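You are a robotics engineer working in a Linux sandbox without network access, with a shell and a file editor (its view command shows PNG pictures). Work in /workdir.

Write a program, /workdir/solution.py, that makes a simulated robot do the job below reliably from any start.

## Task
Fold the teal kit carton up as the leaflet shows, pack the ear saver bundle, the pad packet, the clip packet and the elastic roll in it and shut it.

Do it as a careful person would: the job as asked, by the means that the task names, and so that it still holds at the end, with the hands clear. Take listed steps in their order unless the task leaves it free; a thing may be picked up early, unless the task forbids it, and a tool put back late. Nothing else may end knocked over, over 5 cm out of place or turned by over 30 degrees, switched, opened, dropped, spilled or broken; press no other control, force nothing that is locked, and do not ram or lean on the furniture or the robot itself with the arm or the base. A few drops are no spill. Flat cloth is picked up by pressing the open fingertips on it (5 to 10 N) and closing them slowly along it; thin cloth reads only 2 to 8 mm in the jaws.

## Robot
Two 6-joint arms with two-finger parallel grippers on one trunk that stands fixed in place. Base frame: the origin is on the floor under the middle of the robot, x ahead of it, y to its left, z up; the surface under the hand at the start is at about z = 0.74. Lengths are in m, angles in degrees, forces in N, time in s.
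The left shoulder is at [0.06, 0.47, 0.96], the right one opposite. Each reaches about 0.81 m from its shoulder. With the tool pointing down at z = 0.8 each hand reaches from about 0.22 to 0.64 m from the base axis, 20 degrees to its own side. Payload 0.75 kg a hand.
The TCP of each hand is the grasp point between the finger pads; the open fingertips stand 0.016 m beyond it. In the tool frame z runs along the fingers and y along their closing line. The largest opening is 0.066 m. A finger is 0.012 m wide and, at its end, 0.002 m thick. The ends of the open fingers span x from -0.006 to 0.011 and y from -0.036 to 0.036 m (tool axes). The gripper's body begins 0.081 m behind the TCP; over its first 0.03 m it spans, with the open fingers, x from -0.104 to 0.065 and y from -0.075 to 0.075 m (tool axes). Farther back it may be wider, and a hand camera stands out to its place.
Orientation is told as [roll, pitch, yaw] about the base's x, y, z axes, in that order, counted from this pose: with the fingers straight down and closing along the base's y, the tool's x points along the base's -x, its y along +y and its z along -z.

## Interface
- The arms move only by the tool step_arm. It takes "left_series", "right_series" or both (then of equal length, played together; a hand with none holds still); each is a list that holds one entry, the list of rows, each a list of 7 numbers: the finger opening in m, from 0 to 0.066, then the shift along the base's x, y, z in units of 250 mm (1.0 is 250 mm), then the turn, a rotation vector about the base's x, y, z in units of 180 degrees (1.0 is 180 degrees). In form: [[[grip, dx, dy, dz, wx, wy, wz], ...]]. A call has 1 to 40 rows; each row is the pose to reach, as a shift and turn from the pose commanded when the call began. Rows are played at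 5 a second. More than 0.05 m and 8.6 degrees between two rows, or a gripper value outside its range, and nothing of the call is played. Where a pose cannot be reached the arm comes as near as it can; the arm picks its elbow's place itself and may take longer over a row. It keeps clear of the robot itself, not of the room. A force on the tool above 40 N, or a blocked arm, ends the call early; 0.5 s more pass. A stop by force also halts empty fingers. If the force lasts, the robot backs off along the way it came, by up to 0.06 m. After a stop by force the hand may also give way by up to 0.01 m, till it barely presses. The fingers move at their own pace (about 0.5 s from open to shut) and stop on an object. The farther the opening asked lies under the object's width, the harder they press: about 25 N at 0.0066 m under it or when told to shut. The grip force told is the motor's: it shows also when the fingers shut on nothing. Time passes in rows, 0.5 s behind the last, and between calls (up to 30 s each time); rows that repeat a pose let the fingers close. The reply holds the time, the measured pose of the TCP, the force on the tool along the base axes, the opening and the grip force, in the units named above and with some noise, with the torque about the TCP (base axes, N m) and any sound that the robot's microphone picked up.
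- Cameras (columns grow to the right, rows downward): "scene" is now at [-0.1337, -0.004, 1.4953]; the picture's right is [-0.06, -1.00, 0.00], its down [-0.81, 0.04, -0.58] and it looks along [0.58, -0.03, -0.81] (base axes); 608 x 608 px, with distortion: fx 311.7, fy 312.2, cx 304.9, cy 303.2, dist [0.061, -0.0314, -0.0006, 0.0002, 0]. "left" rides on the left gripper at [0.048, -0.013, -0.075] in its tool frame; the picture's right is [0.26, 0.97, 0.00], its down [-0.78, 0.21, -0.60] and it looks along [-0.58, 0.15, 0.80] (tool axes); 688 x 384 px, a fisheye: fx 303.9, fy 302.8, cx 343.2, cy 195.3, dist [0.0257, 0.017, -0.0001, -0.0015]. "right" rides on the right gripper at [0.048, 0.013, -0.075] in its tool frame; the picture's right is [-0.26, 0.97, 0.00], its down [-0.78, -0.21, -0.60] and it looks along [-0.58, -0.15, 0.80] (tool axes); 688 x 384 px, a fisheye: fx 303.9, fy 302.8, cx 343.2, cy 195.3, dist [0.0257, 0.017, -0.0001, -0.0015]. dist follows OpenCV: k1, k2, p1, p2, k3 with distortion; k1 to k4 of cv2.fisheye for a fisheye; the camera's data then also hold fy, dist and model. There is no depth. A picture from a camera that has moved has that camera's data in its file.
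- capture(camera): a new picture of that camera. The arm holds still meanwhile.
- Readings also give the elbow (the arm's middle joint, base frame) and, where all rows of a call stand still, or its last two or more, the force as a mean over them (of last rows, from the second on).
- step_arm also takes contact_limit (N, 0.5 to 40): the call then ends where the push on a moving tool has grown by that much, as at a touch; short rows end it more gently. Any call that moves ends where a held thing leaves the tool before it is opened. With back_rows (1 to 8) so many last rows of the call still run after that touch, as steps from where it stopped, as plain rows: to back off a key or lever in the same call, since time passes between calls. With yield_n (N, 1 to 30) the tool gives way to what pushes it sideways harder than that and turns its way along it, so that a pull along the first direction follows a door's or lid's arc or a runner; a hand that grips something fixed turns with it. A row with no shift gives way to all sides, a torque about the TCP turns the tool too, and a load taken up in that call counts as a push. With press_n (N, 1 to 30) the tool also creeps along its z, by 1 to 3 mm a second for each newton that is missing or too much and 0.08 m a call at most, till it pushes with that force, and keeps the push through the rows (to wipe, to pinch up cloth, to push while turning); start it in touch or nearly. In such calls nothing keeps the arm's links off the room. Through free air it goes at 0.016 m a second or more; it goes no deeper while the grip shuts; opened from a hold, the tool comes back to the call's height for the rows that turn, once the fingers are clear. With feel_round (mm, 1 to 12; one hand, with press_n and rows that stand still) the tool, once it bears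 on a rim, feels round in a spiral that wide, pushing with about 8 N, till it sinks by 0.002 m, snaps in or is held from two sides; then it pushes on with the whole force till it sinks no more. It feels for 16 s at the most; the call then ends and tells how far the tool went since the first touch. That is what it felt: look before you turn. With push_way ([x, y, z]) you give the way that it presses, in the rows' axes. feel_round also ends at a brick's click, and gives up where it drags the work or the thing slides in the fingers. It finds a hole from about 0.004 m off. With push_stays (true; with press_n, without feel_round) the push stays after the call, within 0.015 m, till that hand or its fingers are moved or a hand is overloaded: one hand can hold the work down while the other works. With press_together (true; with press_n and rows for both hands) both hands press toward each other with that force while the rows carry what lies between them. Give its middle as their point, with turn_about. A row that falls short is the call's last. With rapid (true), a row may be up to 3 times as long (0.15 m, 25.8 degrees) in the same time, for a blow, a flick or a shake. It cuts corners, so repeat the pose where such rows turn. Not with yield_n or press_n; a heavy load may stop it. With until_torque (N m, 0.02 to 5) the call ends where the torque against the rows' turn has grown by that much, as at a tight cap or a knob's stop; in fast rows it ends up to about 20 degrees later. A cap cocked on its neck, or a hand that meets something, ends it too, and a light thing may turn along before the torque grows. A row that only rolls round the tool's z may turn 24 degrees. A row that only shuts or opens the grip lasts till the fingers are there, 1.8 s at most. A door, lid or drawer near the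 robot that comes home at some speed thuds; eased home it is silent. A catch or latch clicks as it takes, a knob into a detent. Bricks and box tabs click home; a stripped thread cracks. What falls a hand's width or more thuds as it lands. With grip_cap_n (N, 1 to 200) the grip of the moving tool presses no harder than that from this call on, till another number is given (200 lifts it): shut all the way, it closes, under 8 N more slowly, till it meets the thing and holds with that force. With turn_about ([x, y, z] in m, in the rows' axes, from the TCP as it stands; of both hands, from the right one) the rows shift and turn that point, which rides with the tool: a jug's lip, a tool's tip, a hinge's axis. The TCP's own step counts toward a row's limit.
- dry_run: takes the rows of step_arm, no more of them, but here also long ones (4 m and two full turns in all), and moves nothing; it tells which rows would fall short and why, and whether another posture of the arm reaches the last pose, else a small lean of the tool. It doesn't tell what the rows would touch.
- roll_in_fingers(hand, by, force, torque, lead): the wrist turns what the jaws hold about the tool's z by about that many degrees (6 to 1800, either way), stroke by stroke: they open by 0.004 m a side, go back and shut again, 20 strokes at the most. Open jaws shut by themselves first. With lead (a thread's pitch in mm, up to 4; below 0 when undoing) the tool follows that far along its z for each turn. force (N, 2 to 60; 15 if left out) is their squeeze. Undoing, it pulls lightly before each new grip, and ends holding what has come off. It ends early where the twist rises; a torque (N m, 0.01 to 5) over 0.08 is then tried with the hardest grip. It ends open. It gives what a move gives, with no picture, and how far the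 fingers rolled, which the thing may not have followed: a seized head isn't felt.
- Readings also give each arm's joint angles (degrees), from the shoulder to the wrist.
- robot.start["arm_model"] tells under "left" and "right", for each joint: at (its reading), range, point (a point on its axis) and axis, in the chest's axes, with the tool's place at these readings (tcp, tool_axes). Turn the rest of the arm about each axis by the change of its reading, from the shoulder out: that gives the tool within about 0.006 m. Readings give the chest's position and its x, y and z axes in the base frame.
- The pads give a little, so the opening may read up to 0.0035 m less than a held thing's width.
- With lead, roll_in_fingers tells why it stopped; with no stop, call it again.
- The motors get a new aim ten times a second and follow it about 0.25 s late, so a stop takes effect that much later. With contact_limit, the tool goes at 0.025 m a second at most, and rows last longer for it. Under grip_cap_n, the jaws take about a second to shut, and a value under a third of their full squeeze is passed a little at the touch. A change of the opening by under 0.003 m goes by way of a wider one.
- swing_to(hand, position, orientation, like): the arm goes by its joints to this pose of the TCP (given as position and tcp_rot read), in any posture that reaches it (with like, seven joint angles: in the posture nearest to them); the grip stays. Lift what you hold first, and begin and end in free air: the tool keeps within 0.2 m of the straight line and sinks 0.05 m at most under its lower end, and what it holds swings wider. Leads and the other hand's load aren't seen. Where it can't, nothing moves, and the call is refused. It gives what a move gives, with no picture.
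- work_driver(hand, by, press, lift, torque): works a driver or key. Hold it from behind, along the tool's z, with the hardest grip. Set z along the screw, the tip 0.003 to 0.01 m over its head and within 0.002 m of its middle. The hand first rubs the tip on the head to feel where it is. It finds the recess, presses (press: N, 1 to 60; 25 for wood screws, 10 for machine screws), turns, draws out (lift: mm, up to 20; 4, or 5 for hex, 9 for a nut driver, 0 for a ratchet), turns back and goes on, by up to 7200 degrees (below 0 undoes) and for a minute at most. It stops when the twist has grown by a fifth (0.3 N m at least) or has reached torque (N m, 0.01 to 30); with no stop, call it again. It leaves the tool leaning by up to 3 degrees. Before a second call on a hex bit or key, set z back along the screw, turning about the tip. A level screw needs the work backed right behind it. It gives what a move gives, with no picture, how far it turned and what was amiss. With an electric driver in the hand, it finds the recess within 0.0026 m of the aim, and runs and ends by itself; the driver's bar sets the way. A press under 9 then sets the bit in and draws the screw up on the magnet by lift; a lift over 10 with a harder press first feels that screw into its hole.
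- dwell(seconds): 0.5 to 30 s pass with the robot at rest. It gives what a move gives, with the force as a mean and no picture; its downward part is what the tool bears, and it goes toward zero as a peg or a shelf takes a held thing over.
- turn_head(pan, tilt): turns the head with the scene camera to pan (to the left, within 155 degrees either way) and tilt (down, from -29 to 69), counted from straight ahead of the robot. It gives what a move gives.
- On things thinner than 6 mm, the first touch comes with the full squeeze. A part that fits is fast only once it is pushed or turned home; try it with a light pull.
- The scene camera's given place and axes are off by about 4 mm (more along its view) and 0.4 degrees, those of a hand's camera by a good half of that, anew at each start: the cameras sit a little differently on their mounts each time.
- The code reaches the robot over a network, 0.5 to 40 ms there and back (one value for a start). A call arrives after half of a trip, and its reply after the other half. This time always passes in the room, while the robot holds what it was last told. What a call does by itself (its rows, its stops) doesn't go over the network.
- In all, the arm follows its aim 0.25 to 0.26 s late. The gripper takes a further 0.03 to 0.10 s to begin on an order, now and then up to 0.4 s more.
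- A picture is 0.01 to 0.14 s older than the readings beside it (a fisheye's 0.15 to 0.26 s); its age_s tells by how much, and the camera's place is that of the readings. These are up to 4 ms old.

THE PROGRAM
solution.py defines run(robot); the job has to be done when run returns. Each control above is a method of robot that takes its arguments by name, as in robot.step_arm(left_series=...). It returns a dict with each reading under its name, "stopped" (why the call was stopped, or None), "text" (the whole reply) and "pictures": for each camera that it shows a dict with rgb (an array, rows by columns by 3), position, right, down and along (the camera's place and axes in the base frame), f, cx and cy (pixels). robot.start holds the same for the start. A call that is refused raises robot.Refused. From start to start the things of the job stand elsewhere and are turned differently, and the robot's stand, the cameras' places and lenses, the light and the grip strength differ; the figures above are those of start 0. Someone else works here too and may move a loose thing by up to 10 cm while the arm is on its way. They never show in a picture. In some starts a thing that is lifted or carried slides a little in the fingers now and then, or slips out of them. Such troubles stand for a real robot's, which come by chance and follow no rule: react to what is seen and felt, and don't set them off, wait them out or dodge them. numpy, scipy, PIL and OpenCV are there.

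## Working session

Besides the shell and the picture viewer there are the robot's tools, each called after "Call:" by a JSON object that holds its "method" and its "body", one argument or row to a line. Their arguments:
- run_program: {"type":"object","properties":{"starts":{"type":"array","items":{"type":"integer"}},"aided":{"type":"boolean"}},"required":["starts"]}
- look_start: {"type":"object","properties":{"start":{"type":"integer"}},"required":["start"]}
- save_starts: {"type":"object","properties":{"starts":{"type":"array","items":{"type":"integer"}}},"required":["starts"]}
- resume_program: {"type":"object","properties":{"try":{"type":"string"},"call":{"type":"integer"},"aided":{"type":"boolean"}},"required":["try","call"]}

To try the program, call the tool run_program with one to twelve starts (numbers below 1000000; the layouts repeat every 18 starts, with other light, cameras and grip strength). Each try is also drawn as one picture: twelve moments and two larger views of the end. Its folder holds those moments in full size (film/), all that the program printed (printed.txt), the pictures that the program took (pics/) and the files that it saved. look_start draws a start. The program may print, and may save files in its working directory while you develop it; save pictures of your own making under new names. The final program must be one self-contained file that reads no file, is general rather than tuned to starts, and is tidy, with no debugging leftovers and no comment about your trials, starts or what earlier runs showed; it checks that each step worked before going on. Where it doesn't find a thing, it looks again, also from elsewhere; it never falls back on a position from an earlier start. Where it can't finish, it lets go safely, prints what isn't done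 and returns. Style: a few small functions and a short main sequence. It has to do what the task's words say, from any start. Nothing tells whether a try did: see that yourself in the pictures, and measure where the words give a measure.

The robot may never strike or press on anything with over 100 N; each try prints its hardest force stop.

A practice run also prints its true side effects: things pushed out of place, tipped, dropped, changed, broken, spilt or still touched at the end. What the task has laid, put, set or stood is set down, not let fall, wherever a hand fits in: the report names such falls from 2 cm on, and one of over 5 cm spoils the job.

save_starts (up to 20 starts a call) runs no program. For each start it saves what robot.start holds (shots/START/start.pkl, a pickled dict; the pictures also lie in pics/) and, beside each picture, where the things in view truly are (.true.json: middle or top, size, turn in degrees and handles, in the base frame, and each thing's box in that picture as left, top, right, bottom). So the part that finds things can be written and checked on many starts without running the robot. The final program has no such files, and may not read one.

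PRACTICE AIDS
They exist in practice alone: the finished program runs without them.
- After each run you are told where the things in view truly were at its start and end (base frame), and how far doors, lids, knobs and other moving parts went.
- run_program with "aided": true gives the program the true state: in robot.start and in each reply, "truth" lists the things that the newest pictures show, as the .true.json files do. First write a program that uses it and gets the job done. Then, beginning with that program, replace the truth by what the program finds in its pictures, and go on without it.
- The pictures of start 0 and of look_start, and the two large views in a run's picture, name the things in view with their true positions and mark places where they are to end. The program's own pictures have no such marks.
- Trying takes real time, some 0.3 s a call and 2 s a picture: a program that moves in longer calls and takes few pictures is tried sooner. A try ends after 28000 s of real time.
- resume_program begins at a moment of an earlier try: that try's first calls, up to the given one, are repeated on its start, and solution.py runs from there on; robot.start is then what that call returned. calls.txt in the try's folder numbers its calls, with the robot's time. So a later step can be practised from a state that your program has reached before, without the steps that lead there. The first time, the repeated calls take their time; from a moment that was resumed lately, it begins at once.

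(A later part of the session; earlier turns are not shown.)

```bash
cd /workdir; wc -l src/*.py; cat src/a_arm.py
```

```text
  275 src/a_arm.py
  131 src/b_carton.py
   40 src/b_kit.py
  269 src/c_see.py
  100 src/d_bench.py
  485 src/e_fold.py
  152 src/f_pack.py
   68 src/f_shut.py
   28 src/g_main.py
   60 src/x_debug.py
 1608 total
"""Folds the teal kit carton as its leaflet shows, packs the four parts of the kit in it and shuts it."""
import re
from collections import namedtuple
from contextlib import suppress
from functools import cached_property, partial
from itertools import islice

import cv2
import numpy as np
from scipy import ndimage
from scipy.optimize import least_squares
from scipy.spatial import cKDTree
from scipy.spatial.transform import Rotation

X, Y, UP = np.eye(3)
TABLE = 0.74


class Failed(Exception):
    """A step could not be done."""


# ---------------------------------------------------------------- geometry

def unit(v):
    return np.asarray(v, float) / np.linalg.norm(v)


def turn(axis, degrees):
    return Rotation.from_rotvec(np.radians(degrees) * np.asarray(axis, float)).as_matrix()


def toward(a, b, degrees):
    """Direction a, turned by so many degrees toward the direction b that is square to it."""
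    return a * np.cos(np.radians(degrees)) + b * np.sin(np.radians(degrees))


def tool(along, closing):
    """Tool axes with the fingers pointing along one direction and closing along another."""
    z = unit(along)
    y = unit(closing - z * (closing @ z))
    return np.stack([np.cross(y, z), y, z], 1)


def leaning(heading, lean):
    """Tool axes with the fingers pointing down and, by lean degrees, toward a level heading."""
    return tool(toward(-UP, heading, lean), np.cross(UP, heading))


# ---------------------------------------------------------------- arms

DOWN = np.diag([-1.0, 1.0, -1.0])
SHOULDER = {'left': np.array([0.06, 0.47, 0.96]), 'right': np.array([0.06, -0.47, 0.96])}
DECK = np.array([0.187, 0, 0.842])
UPPER_ARM, FOREARM, WRIST_TO_TCP, TCP_TO_TIP, ELBOW_BEND = 0.30585, 0.3, 0.1998, 0.016, 11.227
FLANGE = turn(Y, -90) @ DOWN
JOINT_STIFFNESS = np.array([145, 265, 227, 100, 100, 10.4])
EASY_JOINTS = np.array([[-120, -70, 30, -170, 15, -170], [120, 66, 142, 170, 122, 170]])


def links(side, q):
    """For joint angles q: the TCP, the tool axes, and each joint's axis and place."""
    waist = turn(UP, q[0])
    forearm = waist @ turn(Y, q[1] + q[2] - 90)
    rolled = forearm @ turn(X, q[3])
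    axes = rolled @ turn(Y, q[4]) @ turn(X, q[5]) @ FLANGE
    elbow = SHOULDER[side] + toward(UP, waist[:, 0], q[1] + ELBOW_BEND) * UPPER_ARM
    wrist = elbow + forearm[:, 0] * FOREARM
    hinges = np.array([UP, waist[:, 1], waist[:, 1], forearm[:, 0], rolled[:, 1], axes[:, 2]])
    return wrist + axes[:, 2] * WRIST_TO_TCP, axes, hinges, np.array([SHOULDER[side]] * 2 + [elbow] + [wrist] * 3)


def forward(side, q):
    return links(side, q)[:2]


def inverse(side, tcp, axes):
    wrist = tcp - axes[:, 2] * WRIST_TO_TCP - SHOULDER[side]
    out = np.hypot(*wrist[:2])
    far = min(np.linalg.norm(wrist), UPPER_ARM + FOREARM - 1e-4)
    waist = np.degrees(np.arctan2(wrist[1], wrist[0]))
    rise = np.arccos((UPPER_ARM ** 2 + far ** 2 - FOREARM ** 2) / (2 * UPPER_ARM * far))
    inner = np.arccos((UPPER_ARM ** 2 + FOREARM ** 2 - far ** 2) / (2 * UPPER_ARM * FOREARM))
    shoulder = np.degrees(np.arctan2(out, wrist[2]) - rise) - ELBOW_BEND
    elbow = 180 - np.degrees(inner) + ELBOW_BEND
    m = (turn(UP, waist) @ turn(Y, shoulder + elbow - 90)).T @ axes @ FLANGE.T
    hand = np.arctan2(m[1, 0], -m[2, 0]), np.arccos(np.clip(m[0, 0], -1, 1)), np.arctan2(m[0, 1], m[0, 2])
    return np.array([waist, shoulder, elbow, *np.degrees(hand)])


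def lag(side, q, motion=0.0, push=np.zeros(3)):
    """Degrees by which the soft joints stay off their command, from weight, friction and a push at the tips."""
    tcp, axes, hinges, places = links(side, q)
    upper, fore = np.sin(np.radians(q[1] + ELBOW_BEND)), np.sin(np.radians(q[1] + q[2]))
    hand = hinges @ np.cross(UP, axes[:, 2])
    sag = np.array([0, 1.03 * upper + 0.78 * fore, 0.38 * fore, 0, 0, 0]) + hand * [0, 0.12, 0.21, 0.19, 0.13, 0]
    friction = np.array([0.16, 0.57 + 0.42 * sag[1], 0.4 + 0.09 * sag[2], 0.14, 0.23, 0.19])
    torque = np.cross(hinges, tcp + axes[:, 2] * TCP_TO_TIP - places) @ push
    return sag - motion * friction - np.degrees(torque / JOINT_STIFFNESS)


def within_a_row(start, goal):
    """The pose nearest to goal that one row may reach from start."""
    shift, spin = goal[0] - start[0], Rotation.from_matrix(goal[1] @ start[1].T).as_rotvec()
    return (start[0] + shift / max(1, np.linalg.norm(shift) / 0.048),
            Rotation.from_rotvec(spin / max(1, np.linalg.norm(spin) / 0.14)).as_matrix() @ start[1])


class Aim:
    """Where a fingertip is to be: finger -1 or 1, or 0 for the middle between them.

    The jaws are expected to stand at gap and are told to go to gap less squeeze.
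    """

    def __init__(self, tip, axes, gap=0.0, finger=0, push=np.zeros(3), squeeze=0.0):
        self.tip, self.axes, self.gap = np.asarray(tip, float), axes, gap
        self.finger, self.push, self.squeeze = finger, push, squeeze

    def but(self, **changes):
        return Aim(**{**vars(self), **changes})

    def moved(self, shift):
        return self.but(tip=self.tip + shift, push=np.zeros(3))

    def point(self, finger, gap):
        return self.tip + self.axes[:, 1] * (finger * gap - self.finger * self.gap) / 2

    def joints(self, side):
        return inverse(side, self.point(0, 0) - self.axes[:, 2] * TCP_TO_TIP, self.axes)

    def steps_to(self, goal, step, swing):
        start = self.point(goal.finger, goal.gap)
        spin = Rotation.from_matrix(goal.axes @ self.axes.T).as_rotvec()
        count = 1 + int(max(np.linalg.norm(goal.tip - start) / step, np.degrees(np.linalg.norm(spin)) / swing,
                            np.linalg.norm(goal.push - self.push) / 5))
        return [goal.but(tip=start + (goal.tip - start) * f, push=self.push + (goal.push - self.push) * f,
                         axes=Rotation.from_rotvec(spin * f).as_matrix() @ self.axes)
                for f in np.arange(1, count + 1) / count]


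class Hand:
    """One arm, moved by the true place of its fingertips."""

    def __init__(self, robot, side):
        self.robot, self.side, self.reply = robot, side, robot.start
        self.offsets = np.zeros(6)
        self.aim = self.here().but(gap=np.clip(self.width, 0, 0.066))
        self.command = self.other = None
        self.clicks = 0

    @property
    def width(self):
        return self.reply[self.side + '_width']

    @property
    def grip(self):
        return self.reply[self.side + '_grip_force']

    def holds_card(self):
        return 0.001 < self.width < 0.005

    def read_joints(self):
        axes = Rotation.from_euler('xyz', self.reply[self.side + '_tcp_rot'], degrees=True).as_matrix() @ DOWN
        return inverse(self.side, np.array(self.reply[self.side + '_position']), axes)

    def here(self):
        tcp, axes = forward(self.side, self.read_joints() + self.offsets)
        return Aim(tcp + axes[:, 2] * TCP_TO_TIP, axes, self.width)

    def error(self):
        """How far the fingertip stays off its aim."""
        return self.here().point(self.aim.finger, self.aim.gap) - self.aim.tip

    def leeway(self, aim):
        """The degrees that the most strained joint has to spare at an aim."""
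        q = aim.joints(self.side)
        return np.minimum(q - EASY_JOINTS[0], EASY_JOINTS[1] - q).min()

    def swing(self, aim):
        """Goes to the aim by the joints, which also makes the arm's commanded pose known."""
        q = aim.joints(self.side)
        tcp, axes = forward(self.side, q - self.offsets - lag(self.side, q))
        angles = Rotation.from_matrix(axes @ DOWN).as_euler('xyz', degrees=True)
        self.reply = self.other.reply = self.robot.swing_to(hand=self.side, position=tcp.tolist(),
                                                            orientation=angles.tolist())
        self.command = tcp, axes
        self.aim = self.aim.but(tip=aim.point(0, 0), axes=aim.axes, finger=0, push=np.zeros(3))
        return not self.reply['stopped']

    def row(self, pose, gap):
        origin, axes = self.command
        return [float(np.clip(gap, 0, 0.066)), *((pose[0] - origin) / 0.25).tolist(),
                *(Rotation.from_matrix(pose[1] @ axes.T).as_rotvec() / np.pi).tolist()]

    def route(self, start, goal, step, swing):
        """The aims from start to goal, the way round that the wrist can turn."""
        first, last = start.joints(self.side), goal.joints(self.side)
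        if abs(last - first)[5] < 120:
            return start.steps_to(goal, step, swing)
        middle = goal.but(tip=(start.tip + goal.tip) / 2, axes=forward(self.side, (first + last) / 2)[1])
        return start.steps_to(middle, step, swing) + middle.steps_to(goal, step, swing)

    def can_reach(self, aim):
        """Whether the joints have leeway at the aim and the robot lets the hand come down on it."""
        if self.leeway(aim) < 0:
            return False
        rows = [self.row(forward(self.side, stage.joints(self.side) - self.offsets), aim.gap)
                for stage in self.route(self.aim, aim.moved(UP * 0.075), 1, 180) + [aim]]
        return 'fall short' not in self.robot.dry_run(**{self.side + '_series': [rows]})['text']

    def play(self, aims, **options):
        """Plays one row for each aim and returns how many of them are done with."""
        joints = np.array([aim.joints(self.side) for aim in [self.aim] + aims])
        motion = np.clip(np.diff(joints, axis=0) / 0.03, -1, 1)
        arrived = np.flatnonzero(~motion[1:].any(1)) + 1
        motion[arrived] = motion[arrived - 1]
        rows, pose = [], self.command
        for q, moving, aim in zip(joints[1:], motion, aims):
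            pose = within_a_row(pose, forward(self.side, q - self.offsets - lag(self.side, q, moving, aim.push)))
            rows.append(self.row(pose, aim.gap - aim.squeeze))
        self.reply = self.other.reply = self.robot.step_arm(**{self.side + '_series': [rows]}, **options)
        self.clicks += self.reply.get('heard', '').count('click')
        short = next((text for key, text in self.reply.items() if 'out of reach' in key), None)
        if not self.reply['stopped'] and not short:
            self.aim, self.command = aims[-1], pose
            return len(aims)
        say('STOP', len(rows), (self.reply['stopped'] or short)[:80])  # DEBUG
        row = re.search(r'row (\d+)', self.reply['stopped'] or short)
        last = min(int(row[1]), len(aims)) if row else len(aims)
        self.aim, held = aims[last - 1], self.other.aim
        self.take_stock()
        if held.push.any():
            self.other.go(held)
        return last if short else last - 1

    def take_stock(self):
        """Makes the commanded poses of both arms known again, since a stop of either resets both."""
        for clear in (0, 0, 0.004, 0.01):
            with suppress(self.robot.Refused):
                if self.swing(self.here().moved((X + UP) * clear)) and self.other.swing(self.other.here()):
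                    return
        raise Failed('the arms keep stopping')

    def go(self, *goals, step=0.025, swing=7, wait=0, cap=None):
        """Moves through the goals, waits so many rows at the last, and carries on after a jolt has stopped it."""
        aims = []
        for start, goal in zip((self.aim,) + goals, goals):
            aims += self.route(start, goal, step, swing)
        aims += aims[-1:] * (2 + wait)
        stops = 0
        while aims:
            done = self.play(aims[:40], **({'grip_cap_n': cap} if cap else {}))
            stopped, aims = done < len(aims[:40]), aims[done:]
            if stopped:
                stops += 1
                if stops > 4:
                    raise Failed(f'the {self.side} arm is blocked')
                aims = self.aim.steps_to(aims[0], step, swing) + aims[1:]

    def rise(self, height=0.08):
        self.go(self.aim.moved(UP * 0.002), self.aim.moved(UP * height))

    def shut(self, force=27):
        self.go(self.aim.but(tip=self.aim.point(0, 0), finger=0, gap=0.0), wait=3, cap=force)
        return self.width

    def open(self, gap):
        self.go(self.aim.but(tip=self.aim.point(0, 0), finger=0, gap=gap, squeeze=0.0))

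    def press(self, point, axes, force=22):
        """Sets the shut fingers on a point and leaves them pressing down there."""
        aim = Aim(point, axes)
        self.go(aim.moved(UP * 0.08), aim.moved(UP * 0.006))
        self.go(aim.but(push=-UP * force), step=0.003)
```

```bash
cd /workdir; cat src/b_carton.py src/b_kit.py src/d_bench.py
```

```text
# ---------------------------------------------------------------- the carton

SIDE, END, WALL, WING, CARD = 0.0965, 0.1016, 0.0533, 0.092, 0.003
NEAR, FAR, BACK, FRONT = 1, -1, 1, -1


def mirrored(*half):
    return [*half, *[(-x, y) for x, y in half[::-1]]]


def blank():
    """Each panel's parent, a point of its crease, its way out from there and its outline, in mm on the flat blank."""
    yield 'base', None, (0, 0), X, mirrored((96.5, -101.6), (96.5, 101.7))
    for s in (NEAR, FAR):
        yield ('side', s), 'base', (96.5 * s, 0), X * s, np.multiply(
            [(96.5, -98.3), (149.8, -98.3), (149.8, 98.3), (96.5, 98.3)], (s, 1))
        for e in (BACK, FRONT):
            yield ('ear', s, e), ('side', s), (0, 98.3 * e), Y * e, np.multiply(
                [(100.6, 98.3), (148, 98.3), (148, 138), (138, 157.6), (100.6, 157.6)], (s, e))
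    yield 'front', 'base', (0, -101.6), -Y, mirrored((96.7, -101.6), (96.7, -154.5))
    yield 'top', 'front', (0, -154.5), -Y, mirrored((94.2, -154.5), (94, -161.3))
    yield 'inner', 'top', (0, -161.3), -Y, mirrored((94, -161.3), (91, -213), (71, -213), (69, -216), (38, -216), (36, -213))
    yield 'back', 'base', (0, 101.7), Y, mirrored((96.6, 101.7), (96.6, 154.8))
    yield 'lid', 'back', (0, 154.8), Y, mirrored((92, 154.8), (92, 347.8))
    for s in (NEAR, FAR):
        yield ('wing', s), 'lid', (92 * s, 0), X * s, np.multiply(
            [(92, 160.3), (103.7, 164.2), (116, 175), (126.5, 190), (136.8, 210.5), (136.8, 322.5), (92, 340)], (s, 1))
    yield 'flap', 'lid', (0, 347.8), Y, mirrored((87, 347.8), (75, 391.3))


Panel = namedtuple('Panel', 'parent crease out outline')
PANELS = {name: Panel(parent, np.r_[crease, 0] / 1000, out, np.pad(outline, [(0, 0), (0, 1)]) / 1000)
          for name, parent, crease, out, outline in blank()}


def carries(name, other):
    return other is not None and (other == name or carries(name, PANELS[other].parent))


class Rim:
    """Points along the edges of all panels of the flat blank."""

    def __init__(self):
        self.chart = np.full((1300, 640), -1, np.int16)
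        points, outward, panels = [], [], []
        for k, panel in enumerate(PANELS.values()):
            cv2.fillPoly(self.chart, [self.cells(panel.outline)], k)
            sense = np.sign(cv2.contourArea(self.cells(panel.outline), True))
            for a, b in zip(panel.outline, np.roll(panel.outline, -1, 0)):
                count = 1 + int(np.linalg.norm(b - a) / 0.003)
                points += list(np.linspace(a, b, 2 * count + 1)[1::2])
                outward += [np.cross(unit(b - a), UP) * sense] * count
                panels += [k] * count
        self.points, self.outward, self.panel = np.array(points), np.array(outward), np.array(panels)
        self.neighbour = self.panel_at(self.points + self.outward * 0.001)
        self.moved_by = np.array([[carries(name, other) for name in PANELS] for other in PANELS])[self.panel]

    @staticmethod
    def cells(points):
        return np.clip(points[..., :2] * 2000 + (320.5, 460.5), 0, (639, 1299)).astype(np.int32)

    def panel_at(self, points):
        cells = self.cells(points)
        return self.chart[cells[..., 1], cells[..., 0]]


RIM = Rim()


class Carton:
    """Where the carton lies, with its x toward the near side and its y toward the lid, and how far each panel is folded."""

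    def __init__(self, x, y, yaw=180.0, folds=()):
        self.origin, self.yaw, self.axes = np.array([x, y, TABLE]), yaw, turn(UP, yaw)
        self.folds = {**dict.fromkeys(PANELS, 0.0), **dict(folds)}

    def at(self, *point):
        return self.origin + self.axes @ point

    def on(self, name, point):
        """Where a point of a panel, given on the flat blank, is now."""
        axes, shift = (part[list(PANELS).index(name)] for part in self.frames)
        return axes @ point + shift

    def distance(self, other):
        return max(np.linalg.norm(self.at(0, y, 0) - other.at(0, y, 0)) for y in (-0.15, 0.25))

    def folded(self, folds):
        return Carton(*self.origin[:2], self.yaw, {**self.folds, **folds})

    def changed(self, x, y, yaw, *folds):
        """The carton shifted, turned and folded further by so much."""
        more = dict(zip(list(PANELS)[1:], folds))
        return Carton(*self.origin[:2] + (x, y), self.yaw + yaw, {k: a + more.get(k, 0) for k, a in self.folds.items()})

    @cached_property
    def frames(self):
        """For each panel, the turn and the shift that take its points from the flat blank to where they are."""
        frames = {None: (self.axes, self.origin + UP * CARD / 2)}
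        for name, panel in PANELS.items():
            axes, shift = frames[panel.parent]
            folded = axes @ turn(np.cross(panel.out, UP), self.folds[name])
            frames[name] = folded, shift + (axes - folded) @ panel.crease
        return tuple(np.array(part[1:]) for part in zip(*frames.values()))

    def outlines(self):
        return [panel.outline @ axes.T + shift for panel, axes, shift in zip(PANELS.values(), *self.frames)]

    def edges_seen_from(self, eye):
        """Which rim points bound a teal face for that eye, where they are, and which way is out of the face."""
        axes, shifts = self.frames
        eyes = np.einsum('kji,kj->ki', axes, eye - shifts)
        face = np.sign(eyes[:, 2])
        index = np.flatnonzero((RIM.neighbour < 0) | (face[RIM.neighbour] != face[RIM.panel]))
        k = RIM.panel[index]
        points = np.einsum('nij,nj->ni', axes[k], RIM.points[index] + np.outer(face[k], UP * CARD / 2)) + shifts[k]
        rays = (points - eye) @ axes
        reach = -eyes[:, None, 2] / (rays[..., 2] + 1e-12)
        pierced = RIM.panel_at(eyes[:, None] + rays * reach[..., None]) == np.arange(len(axes))[:, None]
        seen = ~(pierced & (reach > 0) & (reach < 0.995)).any(0)
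        return index[seen], points[seen], np.einsum('nij,nj->ni', axes[k], RIM.outward[index])[seen]

    def rates(self, index, points, slopes):
        """How a measure with these slopes at these rim points grows with each argument of changed."""
        axes, shifts = self.frames
        hinges = np.einsum('kij,kj->ki', axes, [np.cross(p.out, UP) if p.parent else UP for p in PANELS.values()])
        creases = np.einsum('kij,kj->ki', axes, [p.crease for p in PANELS.values()]) + shifts
        turning = np.cross(points, slopes) @ hinges.T - slopes @ np.cross(hinges, creases).T
        return np.c_[slopes[:, :2], np.radians(turning) * RIM.moved_by[index]]


# ---------------------------------------------------------------- the kit

def rectangle(length, width):
    return np.array([(1, 1, 0), (-1, 1, 0), (-1, -1, 0), (1, -1, 0)]) * (length / 2, width / 2, 0)


class Part(namedtuple('Part', 'name colour length width x y yaw', defaults=(0.42, 0.1, 0.0))):
    HEIGHT = 0.021

    @property
    def middle(self):
        return np.array([self.x, self.y, TABLE])

    @property
    def round(self):
        return self.length == self.width

    def changed(self, x, y, yaw):
        return self._replace(x=self.x + x, y=self.y + y, yaw=self.yaw + yaw)

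    def symmetries(self):
        """The same part, told with each yaw along which the hand can take it."""
        across = self._replace(length=self.width, width=self.length, yaw=self.yaw + 90)
        return [part.changed(0, 0, yaw) for part in (self, across) if part.width < 0.06
                for yaw in range(0, 360, 20 if self.round else 180)]

    def outlines(self):
        foot = rectangle(self.length, self.width)
        if self.round:
            foot = np.array([toward(X, Y, angle) for angle in range(0, 360, 20)]) * self.width / 2
        foot = foot @ turn(UP, self.yaw).T + self.middle
        return [np.r_[foot, foot + UP * self.HEIGHT]]


KIT = [Part('ear saver bundle', 'purple', 0.12, 0.024), Part('pad packet', 'yellow', 0.08, 0.048),
       Part('clip packet', 'green', 0.056, 0.04), Part('elastic roll', 'black', 0.05, 0.05)]
SLOTS = {'ear saver bundle': (0, -0.05, 0), 'pad packet': (-0.04, 0.018, 90),
         'clip packet': (0.042, 0.054, 90), 'elastic roll': (0.04, -0.006, 90)}


# ---------------------------------------------------------------- the bench

# Poses to view the blank from: shift in cm, then heading, forward lean and sideways lean in degrees.
TOURS = {'left': [(5, -5, 7, -135, 0, -30), (-5, 5, 13, -135, 25, -30), (0, 0, 13, -90, 0, -30),
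                  (0, 0, 7, -90, 25, 30), (-5, -5, 13, 0, 0, 30), (0, 0, 13, 45, -25, 30)],
         'right': [(0, -9, 7, -90, 25, 0), (0, 9, 7, -45, -25, -30), (5, -9, 7, 0, -25, -30),
                   (-5, 9, 7, 0, 25, 30), (-5, 9, 7, 90, 25, 0), (5, 0, 7, 90, 0, 30)]}


class Bench:
    """The robot and what it knows of the things on the table."""

    def __init__(self, robot):
        self.robot = robot
        self.hands = self.left, self.right = Hand(robot, 'left'), Hand(robot, 'right')
        self.left.other, self.right.other = self.right, self.left
        self.cameras = {None: Camera('scene'), **{hand: Camera(hand.side, hand) for hand in self.hands}}
        self.carton = self.overview = self.clutter = None
        self.parts = {}

    def view(self, hand=None):
        camera = self.cameras[hand]
        return View(camera, self.robot.capture(camera=camera.name)['pictures'][camera.name])

    def stand_by(self, *hands):
        """Takes the hands up and out of the scene camera's way."""
        for hand in hands or self.hands:
            hand.go(Aim([0.3, 0.85 * SHOULDER[hand.side][1], TABLE + 0.21], leaning(X, 0), 0.066), step=0.04, swing=8)

    def locate(self, hand, *doubtful):
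        """Finds the carton anew with the scene camera and that hand's; returns how far off it was thought to be."""
        lids = [self.carton.folded({'back': back, 'lid': lid}) for back in range(0, 91, 15) for lid in range(0, 91, 15)]
        for most in (24, 88):
            for guesses, unsure in ((turned(self.carton, most), doubtful), (lids, ('back', 'lid', *doubtful))):
                found = find_carton(guesses, [self.view(), self.view(hand)], unsure)
                if found:
                    report(self, found, unsure)  # DEBUG
                    off, self.carton = found.distance(self.carton), found
                    return off
            hand.rise(0.06)
            self.stand_by(hand)
        raise Failed('the carton is not to be seen')

    def survey(self, along=0.05, *doubtful):
        """Finds the carton with the right hand over it, and follows it if it is not where it was."""
        for _ in range(4):
            self.right.go(Aim(self.carton.at(0, along, 0.13), leaning(-self.carton.axes[:, 1], 0), 0.066))
            if self.locate(self.right, *doubtful) < 0.025:
                return self.carton
        raise Failed('the carton does not lie still')

    def find(self, kind):
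        """Finds a part of the kit, from the head or else from the left hand at several places."""
        part = find_part(kind, self.view(), 0.3)
        for x, y in [(0.3, 0.2), (0.3, 0.04), (0.44, 0.08)]:
            if not part:
                self.left.go(Aim([x, y, TABLE + 0.19], leaning(X, -20), 0.066))
                part = find_part(kind, self.view(self.left), 0.3)
        if not part:
            raise Failed(f'the {kind.name} is not to be seen')
        self.parts[kind.name] = part
        report_part(self, part)  # DEBUG


def get_bearings(bench):
    """Finds the blank and learns, from views all round it, where the hands and the cameras truly are."""
    bench.left.take_stock()
    bench.stand_by()
    for pan in (-15, 15, 0):
        views = [bench.view()]
        carton = find_carton(turned(Carton(0.4, -0.2), 88), views)
        if not carton:
            bench.robot.turn_head(pan=pan, tilt=54)
            continue
        x, y, _ = carton.origin
        for hand, spot in zip(bench.hands, [(0.35, np.clip(y + 0.2, 0.04, 0.1)), np.clip((x, y), (0.36, -0.26), (0.42, -0.2))]):
            for *shift, heading, lean, roll in TOURS[hand.side]:
                axes = leaning(toward(X, Y, heading), lean) @ turn(X, roll)
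                hand.go(Aim(np.r_[spot, TABLE] + np.divide(shift, 100), axes, 0.066), step=0.04, swing=8)
                views.append(bench.view(hand))
            bench.stand_by(hand)
        bench.carton = fit(carton, views, [70, 50, 35, 25, 18, 12, 8, 5, 3, 3],
                           [(0.003, 0.004)] + [(0.015, 0.06)] * (len(views) - 1), 0.001)
        again = find_carton(turned(carton, 24), [bench.view()])
        if again and again.distance(carton) < 0.003 and calibrate(bench.cameras.values(), views) < 4:
            return
    raise Failed('no steady view of the blank')


def survey_table(bench):
    """Finds the parts of the kit and charts everything else that stands on the table."""
    view = bench.overview = bench.view()
    bench.carton = find_carton(turned(bench.carton, 88), [view]) or bench.carton
    for kind in KIT:
        bench.find(kind)
    known = drawn(view.cast(outline) for thing in [bench.carton, *bench.parts.values()] for outline in thing.outlines())
    known |= GRID[..., 0] < view.cast(DECK)[0] + 0.003
    bench.clutter = widened(ndimage.binary_opening(~view.colours['wood'] & ~widened(known, 0.012), iterations=2), 0.005)
```

```bash
cd /workdir; cat src/e_fold.py
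```

```text
# ---------------------------------------------------------------- holding and shifting the carton

def hold_down(hand, carton, along, lean, force=22):
    """Pins the carton's floor to the table, with the hand leaning out of the other one's way."""
    away = carton.axes[:, 1] * (1 if hand.side == 'left' else -1)
    hand.press(carton.at(0, along, CARD), tool(toward(-UP, away, lean), -carton.axes[:, 1]), force)
    rep(hand, 'hold')  # DEBUG


def draw(bench, along, place, within):
    """Draws a point of the flat blank's middle line to where it is at that place, with the right fingertips on it."""
    hand = bench.right
    for _ in range(6):
        carton = bench.survey(max(0.03, along))
        way = place.at(0, along, 0) - carton.at(0, along, 0)
        if np.linalg.norm(way) < within:
            return
        hold_down(hand, carton, along, 20 * (along < 0), 12)
        hand.go(hand.aim.but(tip=hand.aim.tip + way, push=hand.aim.push + unit(way) * 6), step=0.008)
        rep(hand, 'slid')  # DEBUG
        hand.rise(0.02)
    raise Failed('the blank would not slide')


def side_grip(carton, side, along, lean):
    return Aim(carton.at(SIDE * side, along, 0.009), leaning(-carton.axes[:, 1], lean), 0.04)


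def take_side(hand, grip):
    hand.go(grip.moved(UP * 0.07), grip)
    return hand.shut() > 0.001


def leave_side(hand):
    hand.open(0.04)
    hand.rise(0.07)


def bring(bench, place, within):
    """Draws the carton by a side wall to a place, unless it lies within that distance of it."""
    hand = bench.right
    for _ in range(4):
        carton = bench.carton
        if carton.distance(place) < within:
            return carton
        bench.stand_by(bench.left)
        side = FAR if carton.origin[0] < 0.39 else NEAR
        if take_side(hand, side_grip(carton, side, 0.04, 25)):
            hand.go(side_grip(place, side, 0.04, 25).but(gap=0.0), step=0.012, swing=3)
            bench.carton = place.folded(carton.folds)
        leave_side(hand)
        rep(hand, 'brought')  # DEBUG
        bench.survey()
    raise Failed('the carton would not stay in its place')


# ---------------------------------------------------------------- the side walls and their ears

FLAT_PLACE, FOLDING_PLACE, PACKING_PLACE = Carton(0.422, -0.15), Carton(0.386, -0.12), Carton(0.378, -0.02)


def at_ear(carton, side, angle, roll=0, outside=0, down=0, squeeze=0.0):
    """The right hand across a back ear, with its outer fingertip so many mm outside the edge and the side wall at that angle."""
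    out, raised = carton.axes[:, 0] * side, carton.folded({('side', side): angle, ('ear', side, BACK): 0})
    tip = raised.on(('side', side), np.array([(0.148 + outside / 1000) * side, 0.118, -CARD / 2]))
    return Aim(tip, tool(toward(-UP, out, angle + roll), toward(out, UP, angle + roll) * side), 0.0482, side, -UP * down, squeeze)


def break_crease(bench, side):
    """Bends a flat side wall up by both edges of its ear, with one finger in the slit beside that."""
    hand = bench.right
    for outside in (11, 11, 14, 17, 20):
        hand.go(at_ear(bench.carton, side, 0, -6, outside).moved(UP * 0.075))
        bench.locate(hand)
        aim = partial(at_ear, bench.carton, side)
        hand.go(aim(0, -6, outside).moved(UP * 0.008), step=0.015)
        hand.go(aim(0, -6, outside, 6), step=0.002)
        table = hand.error()[2]
        hand.go(aim(0, -6, outside).moved(UP * (table + 0.002)), aim(0, -6, -3).moved(UP * table), step=0.002)
        rep(hand, 'edge %.1f' % (table * 1000))  # DEBUG
        hand.go(aim(0, 0, -3, 10), swing=2)
        hand.go(aim(0, 0, 0, 8, 0.01), wait=2, cap=200)
        held = hand.width > 0.045 and hand.grip > 15
        rep(hand, 'grip')  # DEBUG
        if held:
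            hand.go(*[aim(angle, squeeze=0.01) for angle in (15, 30, 45, 52, 52, 52, 35, 18)], swing=5)
            held = hand.width > 0.043
            rep(hand, 'bent')  # DEBUG
        hand.go(hand.aim.but(squeeze=0.0))
        hand.go(hand.aim.moved(-hand.aim.axes[:, 2] * 0.02), hand.aim.moved(UP * 0.07), step=0.008)
        rep(hand, 'free')  # DEBUG
        if held:
            bench.carton = bench.carton.folded({('side', side): 17})
            return
        bench.locate(hand, ('side', side))
        if bench.carton.folds['side', side] > 9:
            return
    raise Failed('a side wall would not bend')


class Fork:
    """The open hand astride a half-raised side wall: one fingertip pins the floor, the other works the wall's edge."""

    ALONG = 0.02

    def __init__(self, hand, carton, side):
        self.hand, self.side, self.out = hand, side, carton.axes[:, 0] * side
        self.pin = carton.at((SIDE - 0.007) * side, self.ALONG, CARD)

    def aim(self, roll, gap, force, squeeze=0.0):
        axes = tool(toward(-UP, self.out, roll), toward(self.out, UP, roll) * self.side)
        return Aim(self.pin.copy(), axes, gap, -self.side, -UP * force, squeeze)

    def above(self, height=0.075):
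        return self.aim(0, 0.066, 0).moved(UP * height)

    def follow(self):
        self.pin += self.out * ((self.hand.here().point(-self.side, self.hand.width) - self.pin) @ self.out)

    def nip(self):
        gap = min(0.06, self.hand.width - 0.006)
        self.hand.go(self.aim(0, gap, 15, gap), wait=4, cap=10)
        self.follow()
        rep(self.hand, 'nip')  # DEBUG
        return self.hand.width

    def rock(self):
        """Rocks the nipped edge up over the pinning finger and lets it spring back; tells whether the edge came along."""
        hand, aim = self.hand, self.aim
        hand.go(aim(48, hand.width, 17, 0.013), cap=14)
        rep(hand, 'top')  # DEBUG
        self.follow()
        held, gap, wide = hand.grip > 5, hand.width, min(0.066, hand.width + 0.016)
        hand.go(aim(20, gap, 14, 0.003), *[aim(12, wide, 12)] * 2, aim(0, wide, 15), cap=10)
        return held

    def close_in(self):
        """Closes the jaws on the half-raised wall while rocking it past upright; tells whether they now hold it."""
        hand, aim = self.hand, self.aim
        first, *gaps = np.linspace(0.74 * WALL, 0.006, 6)
        hand.go(*[aim(0, first, 14, 0.003)] * 3, aim(25, first, 15, 0.006),
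                *[aim(min(46, 32 + 7 * i), gap, 14, 0.004) for i, gap in enumerate(gaps)],
                aim(46, CARD, 12, CARD), wait=3, cap=27)
        rep(hand, 'face')  # DEBUG
        self.follow()
        hand.go(aim(0, CARD, 4, CARD))
        return hand.holds_card()

    def take(self):
        """Works the wall up until the jaws hold it upright; tells whether they do."""
        self.hand.go(self.above(0.008), step=0.015)
        self.hand.go(self.aim(0, 0.066, 13), step=0.002)
        self.pin[2] += self.hand.error()[2]
        for _ in range(4):
            gap = self.nip()
            if gap < 0.7 * WALL:
                break
            if not self.rock() and gap > 0.8 * WALL:
                return False
        return gap > 0.001 and self.close_in()

    def carry(self, place):
        self.out = place.axes[:, 0] * self.side
        self.pin[:2] = place.at((SIDE - CARD / 2) * self.side, self.ALONG, 0)[:2]
        self.hand.go(self.aim(0, CARD, 2, CARD), step=0.012, swing=3)
        rep(self.hand, 'carried')  # DEBUG

    def let_go(self):
        gaps = np.minimum(self.hand.width + np.array([0.01, 0.02, 0.032]), 0.066)
        self.hand.go(*[self.aim(0, gap, 4) for gap in gaps], self.aim(0, gaps[-1], 0).moved(UP * 0.008))

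    def crease(self):
        """Steps back from the wall and presses it nearly flat, so that it springs back to upright."""
        hand, aim = self.hand, self.aim
        self.pin -= self.out * (WALL - 0.007)
        hand.go(self.above(0.008))
        hand.go(aim(0, 0.066, 15), step=0.003)
        stages = [aim(roll, gap / 1000, 15) for roll, gap in [(0, 60), (3, 54), (10, 50), (22, 47), (34, 43)]]
        stages += [aim(44, gap, 15) for gap in np.linspace(0.039, 0.018, 6)]
        hand.go(*stages, wait=22, cap=14)
        rep(hand, 'over')  # DEBUG
        hand.go(*stages[::-1], stages[0].moved(UP * 0.003))


def stand_up(bench, side, place):
    """Folds a side wall up, draws the carton by it to a place and creases the wall there, until it is seen to stand."""
    hand, wall = bench.right, ('side', side)
    for _ in range(8):
        hand.go(Fork(hand, bench.carton, side).above())
        if bench.locate(hand, wall) > 0.03:
            continue
        if bench.carton.folds[wall] > 77:
            return
        fork = Fork(hand, bench.carton, side)
        held = fork.take()
        if held:
            fork.carry(place)
            bench.carton = place.folded({**bench.carton.folds, wall: 85})
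        fork.let_go()
        if held:
            fork.crease()
        hand.rise(0.07)
        rep(hand, 'rest')  # DEBUG
    raise Failed('a side wall would not stand')


def fold_sides(bench):
    draw(bench, -0.085, FLAT_PLACE, 0.01)
    hold_down(bench.left, bench.carton, -0.085, 35)
    draw(bench, 0.14, FLAT_PLACE, 0.012)
    for side in (FAR, NEAR):
        break_crease(bench, side)
    bench.left.rise()
    bench.stand_by(bench.left)
    stand_up(bench, NEAR, Carton(0.378, -0.16, 178))
    stand_up(bench, FAR, FOLDING_PLACE)


# The inner fingertip's way at an ear: mm inward from its crease and along the side wall, and the gap. First the outer
# finger bends the ear square; then the inner one gets behind it and pinches it against the side wall.
BEND = [(34, 40, 62), (62, 42, 62), (80, 38, 62), (94, 27, 62), (101, 12, 62), (101, 0, 62)]
PINCH = [(92, 30, 62), (72, 54, 62), (24, 54, 62), (30, 32, 62), (38, 18, 62), (42, 5, 62), (41, -10, 56), (35, -22, 44),
         (26, -27, 31), (16, -28, 19), (5, -28, 5)]


def fold_ear(bench, hand, side, end):
    """Folds an ear so far round that it springs back to square, or at the front, where it must not stand inward, to less."""
    ear = 'ear', side, end

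    def aims(way):
        return [Aim(bench.carton.at((98.3 - across) * side / 1000, (98.3 + along) * end / 1000, 0.018),
                    leaning(-bench.carton.axes[:, 1] * end, 35), gap / 1000, -side * end) for across, along, gap in way]

    for _ in range(3):
        bend, pinch = aims(BEND), aims(PINCH if end == BACK else PINCH[:-1])
        hand.go(bend[0].moved(UP * 0.065), bend[0])
        hand.go(*bend[1:], *pinch, step=0.012, wait=2, cap=27)
        rep(hand, 'ear over')  # DEBUG
        hand.go(*pinch[:3:-1], pinch[3].moved(UP * 0.075))
        rep(hand, 'ear rest')  # DEBUG
        bench.carton = bench.carton.folded({ear: 88})
        bench.locate(hand, ear)
        if bench.carton.folds[ear] > 68:
            return
    raise Failed('an ear would not fold')


def fold_ears(bench):
    for hand, end in ((bench.right, BACK), (bench.left, FRONT)):
        carton = bring(bench, FOLDING_PLACE, 0.02 if end == BACK else 0.035)
        hand.go(Aim(carton.at(0, 0.17 * end, 0.1), leaning(-carton.axes[:, 1] * end, 25), 0.066))
        hold_down(hand.other, carton, -0.05 * end, 27)
        bench.locate(hand)
        for side in (FAR, NEAR):
            fold_ear(bench, hand, side, end)
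        hand.other.rise()


# ---------------------------------------------------------------- the front wall

def astride_front(carton, ahead, height, lean, gap, pitch=15, down=0, squeeze=0):
    """The left hand across the front wall, with its inner fingertip so many mm outside the crease and over the table."""
    out = -carton.axes[:, 1]
    axes = tool(toward(-UP, -out, lean), toward(out, -UP, lean)) @ turn(Y, -pitch)
    return Aim(carton.at(0.01, -END - ahead / 1000, height / 1000), axes, gap / 1000, -1, -UP * down, squeeze / 1000)


def front_grip(carton, down=3, lean=0):
    return astride_front(carton, -8.3, 14, lean, 10 - 0.8 * min(lean, 0), down=down, squeeze=30)


def get_under_front(bench):
    """Lifts the carton by a side wall and slides the left fingers under the front panels; tells whether they are there."""
    left, right = bench.hands
    left.go(astride_front(bench.carton, 130, 80, 42, 0, 0))
    bench.survey()
    carton = bring(bench, FOLDING_PLACE, 0.035)
    held = take_side(right, side_grip(carton, NEAR, -0.04, 0))
    if held:
        right.go(right.aim.moved(UP * 0.036), step=0.007)
        left.go(*[astride_front(carton, *stage, 42, 0, 0) for stage in [(135, 60), (135, 30), (125, 6), (96, 6)]])
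        rep(left, 'under')  # DEBUG
        right.go(right.aim.moved(-UP * 0.033), step=0.007)
    leave_side(right)
    return bench.locate(right) < 0.015 and held


# The inner fingertip's way over the front wall: mm outside the crease and over the table, lean, gap, pitch and push.
# It curls the wall's narrow top past square on the way up, since a crease gives the more easily the farther it has been.
ROLL = [(94, 26, 45, 0, 0), (84, 46, 45, 0, 0), (60, 55, 45, 0, 0), (32, 70, 45, 20, 0), (12, 74, 45, 46, 0),
        *[(7, 56, 45, 44, 0)] * 4, (-7, 69, 45, 46, 0), (-23, 76, 45, 51, 5), (-38, 73, 44, 55, 10),
        (-44, 58, 27, 50, 15, 3), *[(-44, 44, 15, 45, 15, 10)] * 3, (-37, 30, 5, 36, 15, 8), (-26, 20, 0, 26, 15, 2),
        (-17, 16, 0, 18, 15)]


def roll_front_wall(bench):
    """Lifts the front panels over the ears and rolls them down inside; the left hand keeps them pinched."""
    left, right = bench.hands
    for _ in range(4):
        if not get_under_front(bench):
            continue
        carton = bench.carton
        hold_down(right, carton, 0.04, 28, 25)
        left.go(*[astride_front(carton, *stage) for stage in ROLL], step=0.008, swing=4, cap=200)
        rep(left, 'rolled')  # DEBUG
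        left.go(*[front_grip(carton, 0)] * 3, front_grip(carton, -6, 10), step=0.004, swing=3, wait=3)
        rep(left, 'pinch')  # DEBUG
        right.rise(0.1)
        if 0.006 < left.width < 0.02:
            bench.carton = PACKING_PLACE.folded({**carton.folds, 'front': 90, 'top': 80, 'inner': 100})
            return left.go(front_grip(bench.carton), step=0.012, swing=3)
        left.go(astride_front(carton, -30, 14, 0, 66), astride_front(carton, -30, 120, 0, 66))
        bench.locate(left, 'front', 'top', 'inner')
    raise Failed('the front wall would not roll over')


def lock_tabs(bench):
    """Sets the side walls upright, which lowers their ears, and shears the doubled wall until its tabs click home."""
    left, right = bench.hands
    for lean in (-12, -16, -20, -16, -20):
        bench.locate(right)
        carton = bench.carton = bench.carton.folded({('side', NEAR): 90, ('side', FAR): 90})
        left.go(astride_front(carton, -10, 12, 0, 13))
        for side in (FAR, NEAR):
            take_side(right, side_grip(carton, side, 0.04, 25))
            right.go(right.aim.but(push=-UP * 10, axes=turn(carton.axes[:, 1], side * lean / 4) @ right.aim.axes))
            leave_side(right)
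            rep(right, 'squared')  # DEBUG
        left.go(front_grip(carton), wait=3, cap=200)
        left.go(front_grip(carton, 12, lean), swing=3)
        rep(left, 'shear')  # DEBUG
        left.go(front_grip(carton, 14), swing=3)
        rep(left, 'back')  # DEBUG
        if left.clicks + right.clicks >= 2:
            return
    raise Failed('the tabs would not click home')


# ---------------------------------------------------------------- the back wall and the lid

WORKING_SLOPE = 58


def behind_lid(carton, wall, lid, along=0.054, lean=None):
    """The open right hand with its upper finger on the lid and, unless a lean is given, its lower on the back wall."""
    back = carton.axes[:, 1]
    lean = lean or np.degrees(np.arccos(along * np.sin(np.radians(lid)) / 0.066 + 0.01))
    tip = carton.folded({'back': wall, 'lid': lid}).on('lid', np.array([0, END + WALL + along, -CARD / 2]))
    return Aim(tip, tool(toward(-UP, -back, lean), toward(-back, UP, lean)), 0.066, 1)


def under_lid(carton, slope, along=0.368):
    """The open right hand with its lower fingertip under the end of the lid, which rises at that slope."""
    return behind_lid(carton, slope, 0, along - END - WALL, min(55, 90 - slope)).but(finger=-1)


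def astride_lid(carton, slope=WORKING_SLOPE, name='lid', fold=0, across=0.0, along=0.31, gap=0.066, roll=0, slant=0):
    """The right hand round the lid, a wing or the flap from the lid's end, with its lower finger on the outer face."""
    raised = carton.folded({'back': slope, 'lid': 0, name: fold})
    axes = raised.frames[0][list(PANELS).index(name)]
    tip = raised.on(name, np.array([across, along, -CARD / 2 - 0.0145 * abs(np.sin(np.radians(roll)))]))
    side = np.sign(across)
    return Aim(tip, axes @ turn(Y, roll * side) @ turn(UP, -slant * side) @ tool(-Y, UP), gap, -1, squeeze=gap * (gap < 0.007))


def catch_lid(hand, carton):
    """Goes round the lid's end and lifts the lid on the lower finger."""
    hand.go(*[under_lid(carton, *stage) for stage in [(50, 0.45), (30, 0.46), (11, 0.45), (11,), (24,), (36,), (48,)]], astride_lid(carton))
    rep(hand, 'caught')  # DEBUG


def get_under_lid(bench):
    """Tips the carton by the front wall in the left hand, so that a right finger gets under the lid's end."""
    (left, right), carton = bench.hands, bench.carton
    right.go(under_lid(carton, 25, 0.45), under_lid(carton, 10, 0.45))
    left.go(front_grip(carton), front_grip(carton, 0, 10).moved(UP * 0.01), swing=3)
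    rep(left, 'tipped')  # DEBUG
    right.go(under_lid(carton, 10), step=0.012)
    left.go(front_grip(carton, 2, 3), swing=3)
    left.open(0.04)
    left.go(astride_front(carton, -36, 80, 0, 66))
    bench.carton = carton.folded({'back': 6, 'lid': 4})
    bench.locate(left)


def raise_back_wall(bench):
    """Presses the front wall home, pins the floor and pulls the back wall upright by the lid."""
    left, right = bench.hands
    for _ in range(3):
        get_under_lid(bench)
        carton = bench.carton
        left.press(carton.at(0.01, -0.098, 0.057), leaning(carton.axes[:, 1], 0), 28)
        rep(left, 'seated')  # DEBUG
        left.rise(0.03)
        hold_down(left, carton, -0.01, 18, 26)
        right.go(under_lid(carton, 24), astride_lid(carton, 26))
        right.go(astride_lid(carton, 30, gap=CARD), wait=3, cap=200)
        rep(right, 'lid held')  # DEBUG
        if right.holds_card():
            right.go(*[astride_lid(carton, slope, fold=-slope / 10, along=0.312, gap=CARD) for slope in range(40, 97, 8)], wait=5)
            bench.view()  # DEBUG
            rep(right, 'upright')  # DEBUG
            return right.go(*[astride_lid(carton, slope, gap=0.02) for slope in (78, 68, WORKING_SLOPE)])
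        right.go(astride_lid(carton, 30), astride_lid(carton, 30, along=0.42))
        left.rise()
        bench.locate(left)
        left.go(*[astride_front(bench.carton, -25, height, 0, 45) for height in (80, 14)])
        left.go(front_grip(bench.carton), wait=3, cap=200)
    raise Failed('the lid would not come up')


def twist_wing(hand, carton, side):
    """Takes a wing and turns it inward; tells whether it was in the jaws."""
    def aim(fold, gap=CARD):
        return astride_lid(carton, name=('wing', side), fold=fold, across=0.119 * side, along=0.312, gap=gap, slant=22)

    hand.go(aim(0, 0.03))
    hand.go(aim(0), wait=3, cap=200)
    rep(hand, 'wing held')  # DEBUG
    held = hand.holds_card()
    if held:
        hand.go(*[aim(fold) for fold in [*range(10, 141, 10), *[140] * 10, 120, 100, 80]])
    hand.open(0.03)
    rep(hand, 'free')  # DEBUG
    catch_lid(hand, carton)
    return held


# The lower finger's way under the lid while the upper one presses a wing flat: mm inside the crease, roll and gap.
FLATTEN = [(20, 0, 66), (8, 20, 66), (8, 42, 66), (10, 52, 56), (15, 42, 46), (20, 26, 39), (24, 12, 27), (25, 4, 15), (25, 0, 6)]


def flatten_wing(hand, carton, side):
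    """Presses a raised wing flat on the lid, so that it springs back to lean inward; returns how thick both then were."""
    aims = [astride_lid(carton, across=(WING - inside / 1000) * side, gap=gap / 1000, roll=roll) for inside, roll, gap in FLATTEN]
    hand.go(aims[0])
    hand.go(*[aim for aim in aims[1:] for _ in range(2)], step=0.008, wait=15)
    rep(hand, 'flat')  # DEBUG
    thickness = hand.width
    hand.go(aims[0], wait=2)
    rep(hand, 'rest')  # DEBUG
    return thickness


def fold_wing(bench, side):
    hand, carton, thickness = bench.right, bench.carton, 0.0
    for enough in (0.007, 0.009, 0.012, 0.012):
        if thickness > CARD or twist_wing(hand, carton, side):
            thickness = flatten_wing(hand, carton, side)
        if CARD < thickness < enough:
            bench.carton = carton.folded({('wing', side): 97})
            return
    raise Failed('a wing of the lid would not fold')


def fold_flap(bench):
    """Turns the flap in so far that it will still spring against the front wall and hold the lid shut."""
    hand, carton = bench.right, bench.carton

    def aim(fold, gap=CARD):
        return astride_lid(carton, 45 - fold / 4, 'flap', fold, along=0.358, gap=gap)

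    for _ in range(3):
        hand.go(astride_lid(carton), aim(0, 0.03))
        hand.go(aim(0), wait=3)
        rep(hand, 'flap held')  # DEBUG
        if hand.holds_card():
            hand.go(*[aim(fold) for fold in [*range(15, 136, 15), *[135] * 7, 115, 95, 70]])
        hand.open(0.04)
        hand.rise(0.08)
        rep(hand, 'flap rest')  # DEBUG
        bench.carton = carton.folded({'back': 20, 'lid': 0, 'flap': 70})
        bench.locate(hand, 'back', 'lid', 'flap', ('wing', NEAR), ('wing', FAR))
        if bench.carton.folds['flap'] > 40:
            return bench.left.rise()
        catch_lid(hand, carton)
    raise Failed('the flap of the lid would not fold')


def fold_lid(bench):
    for side in (FAR, NEAR):
        fold_wing(bench, side)
    fold_flap(bench)
```

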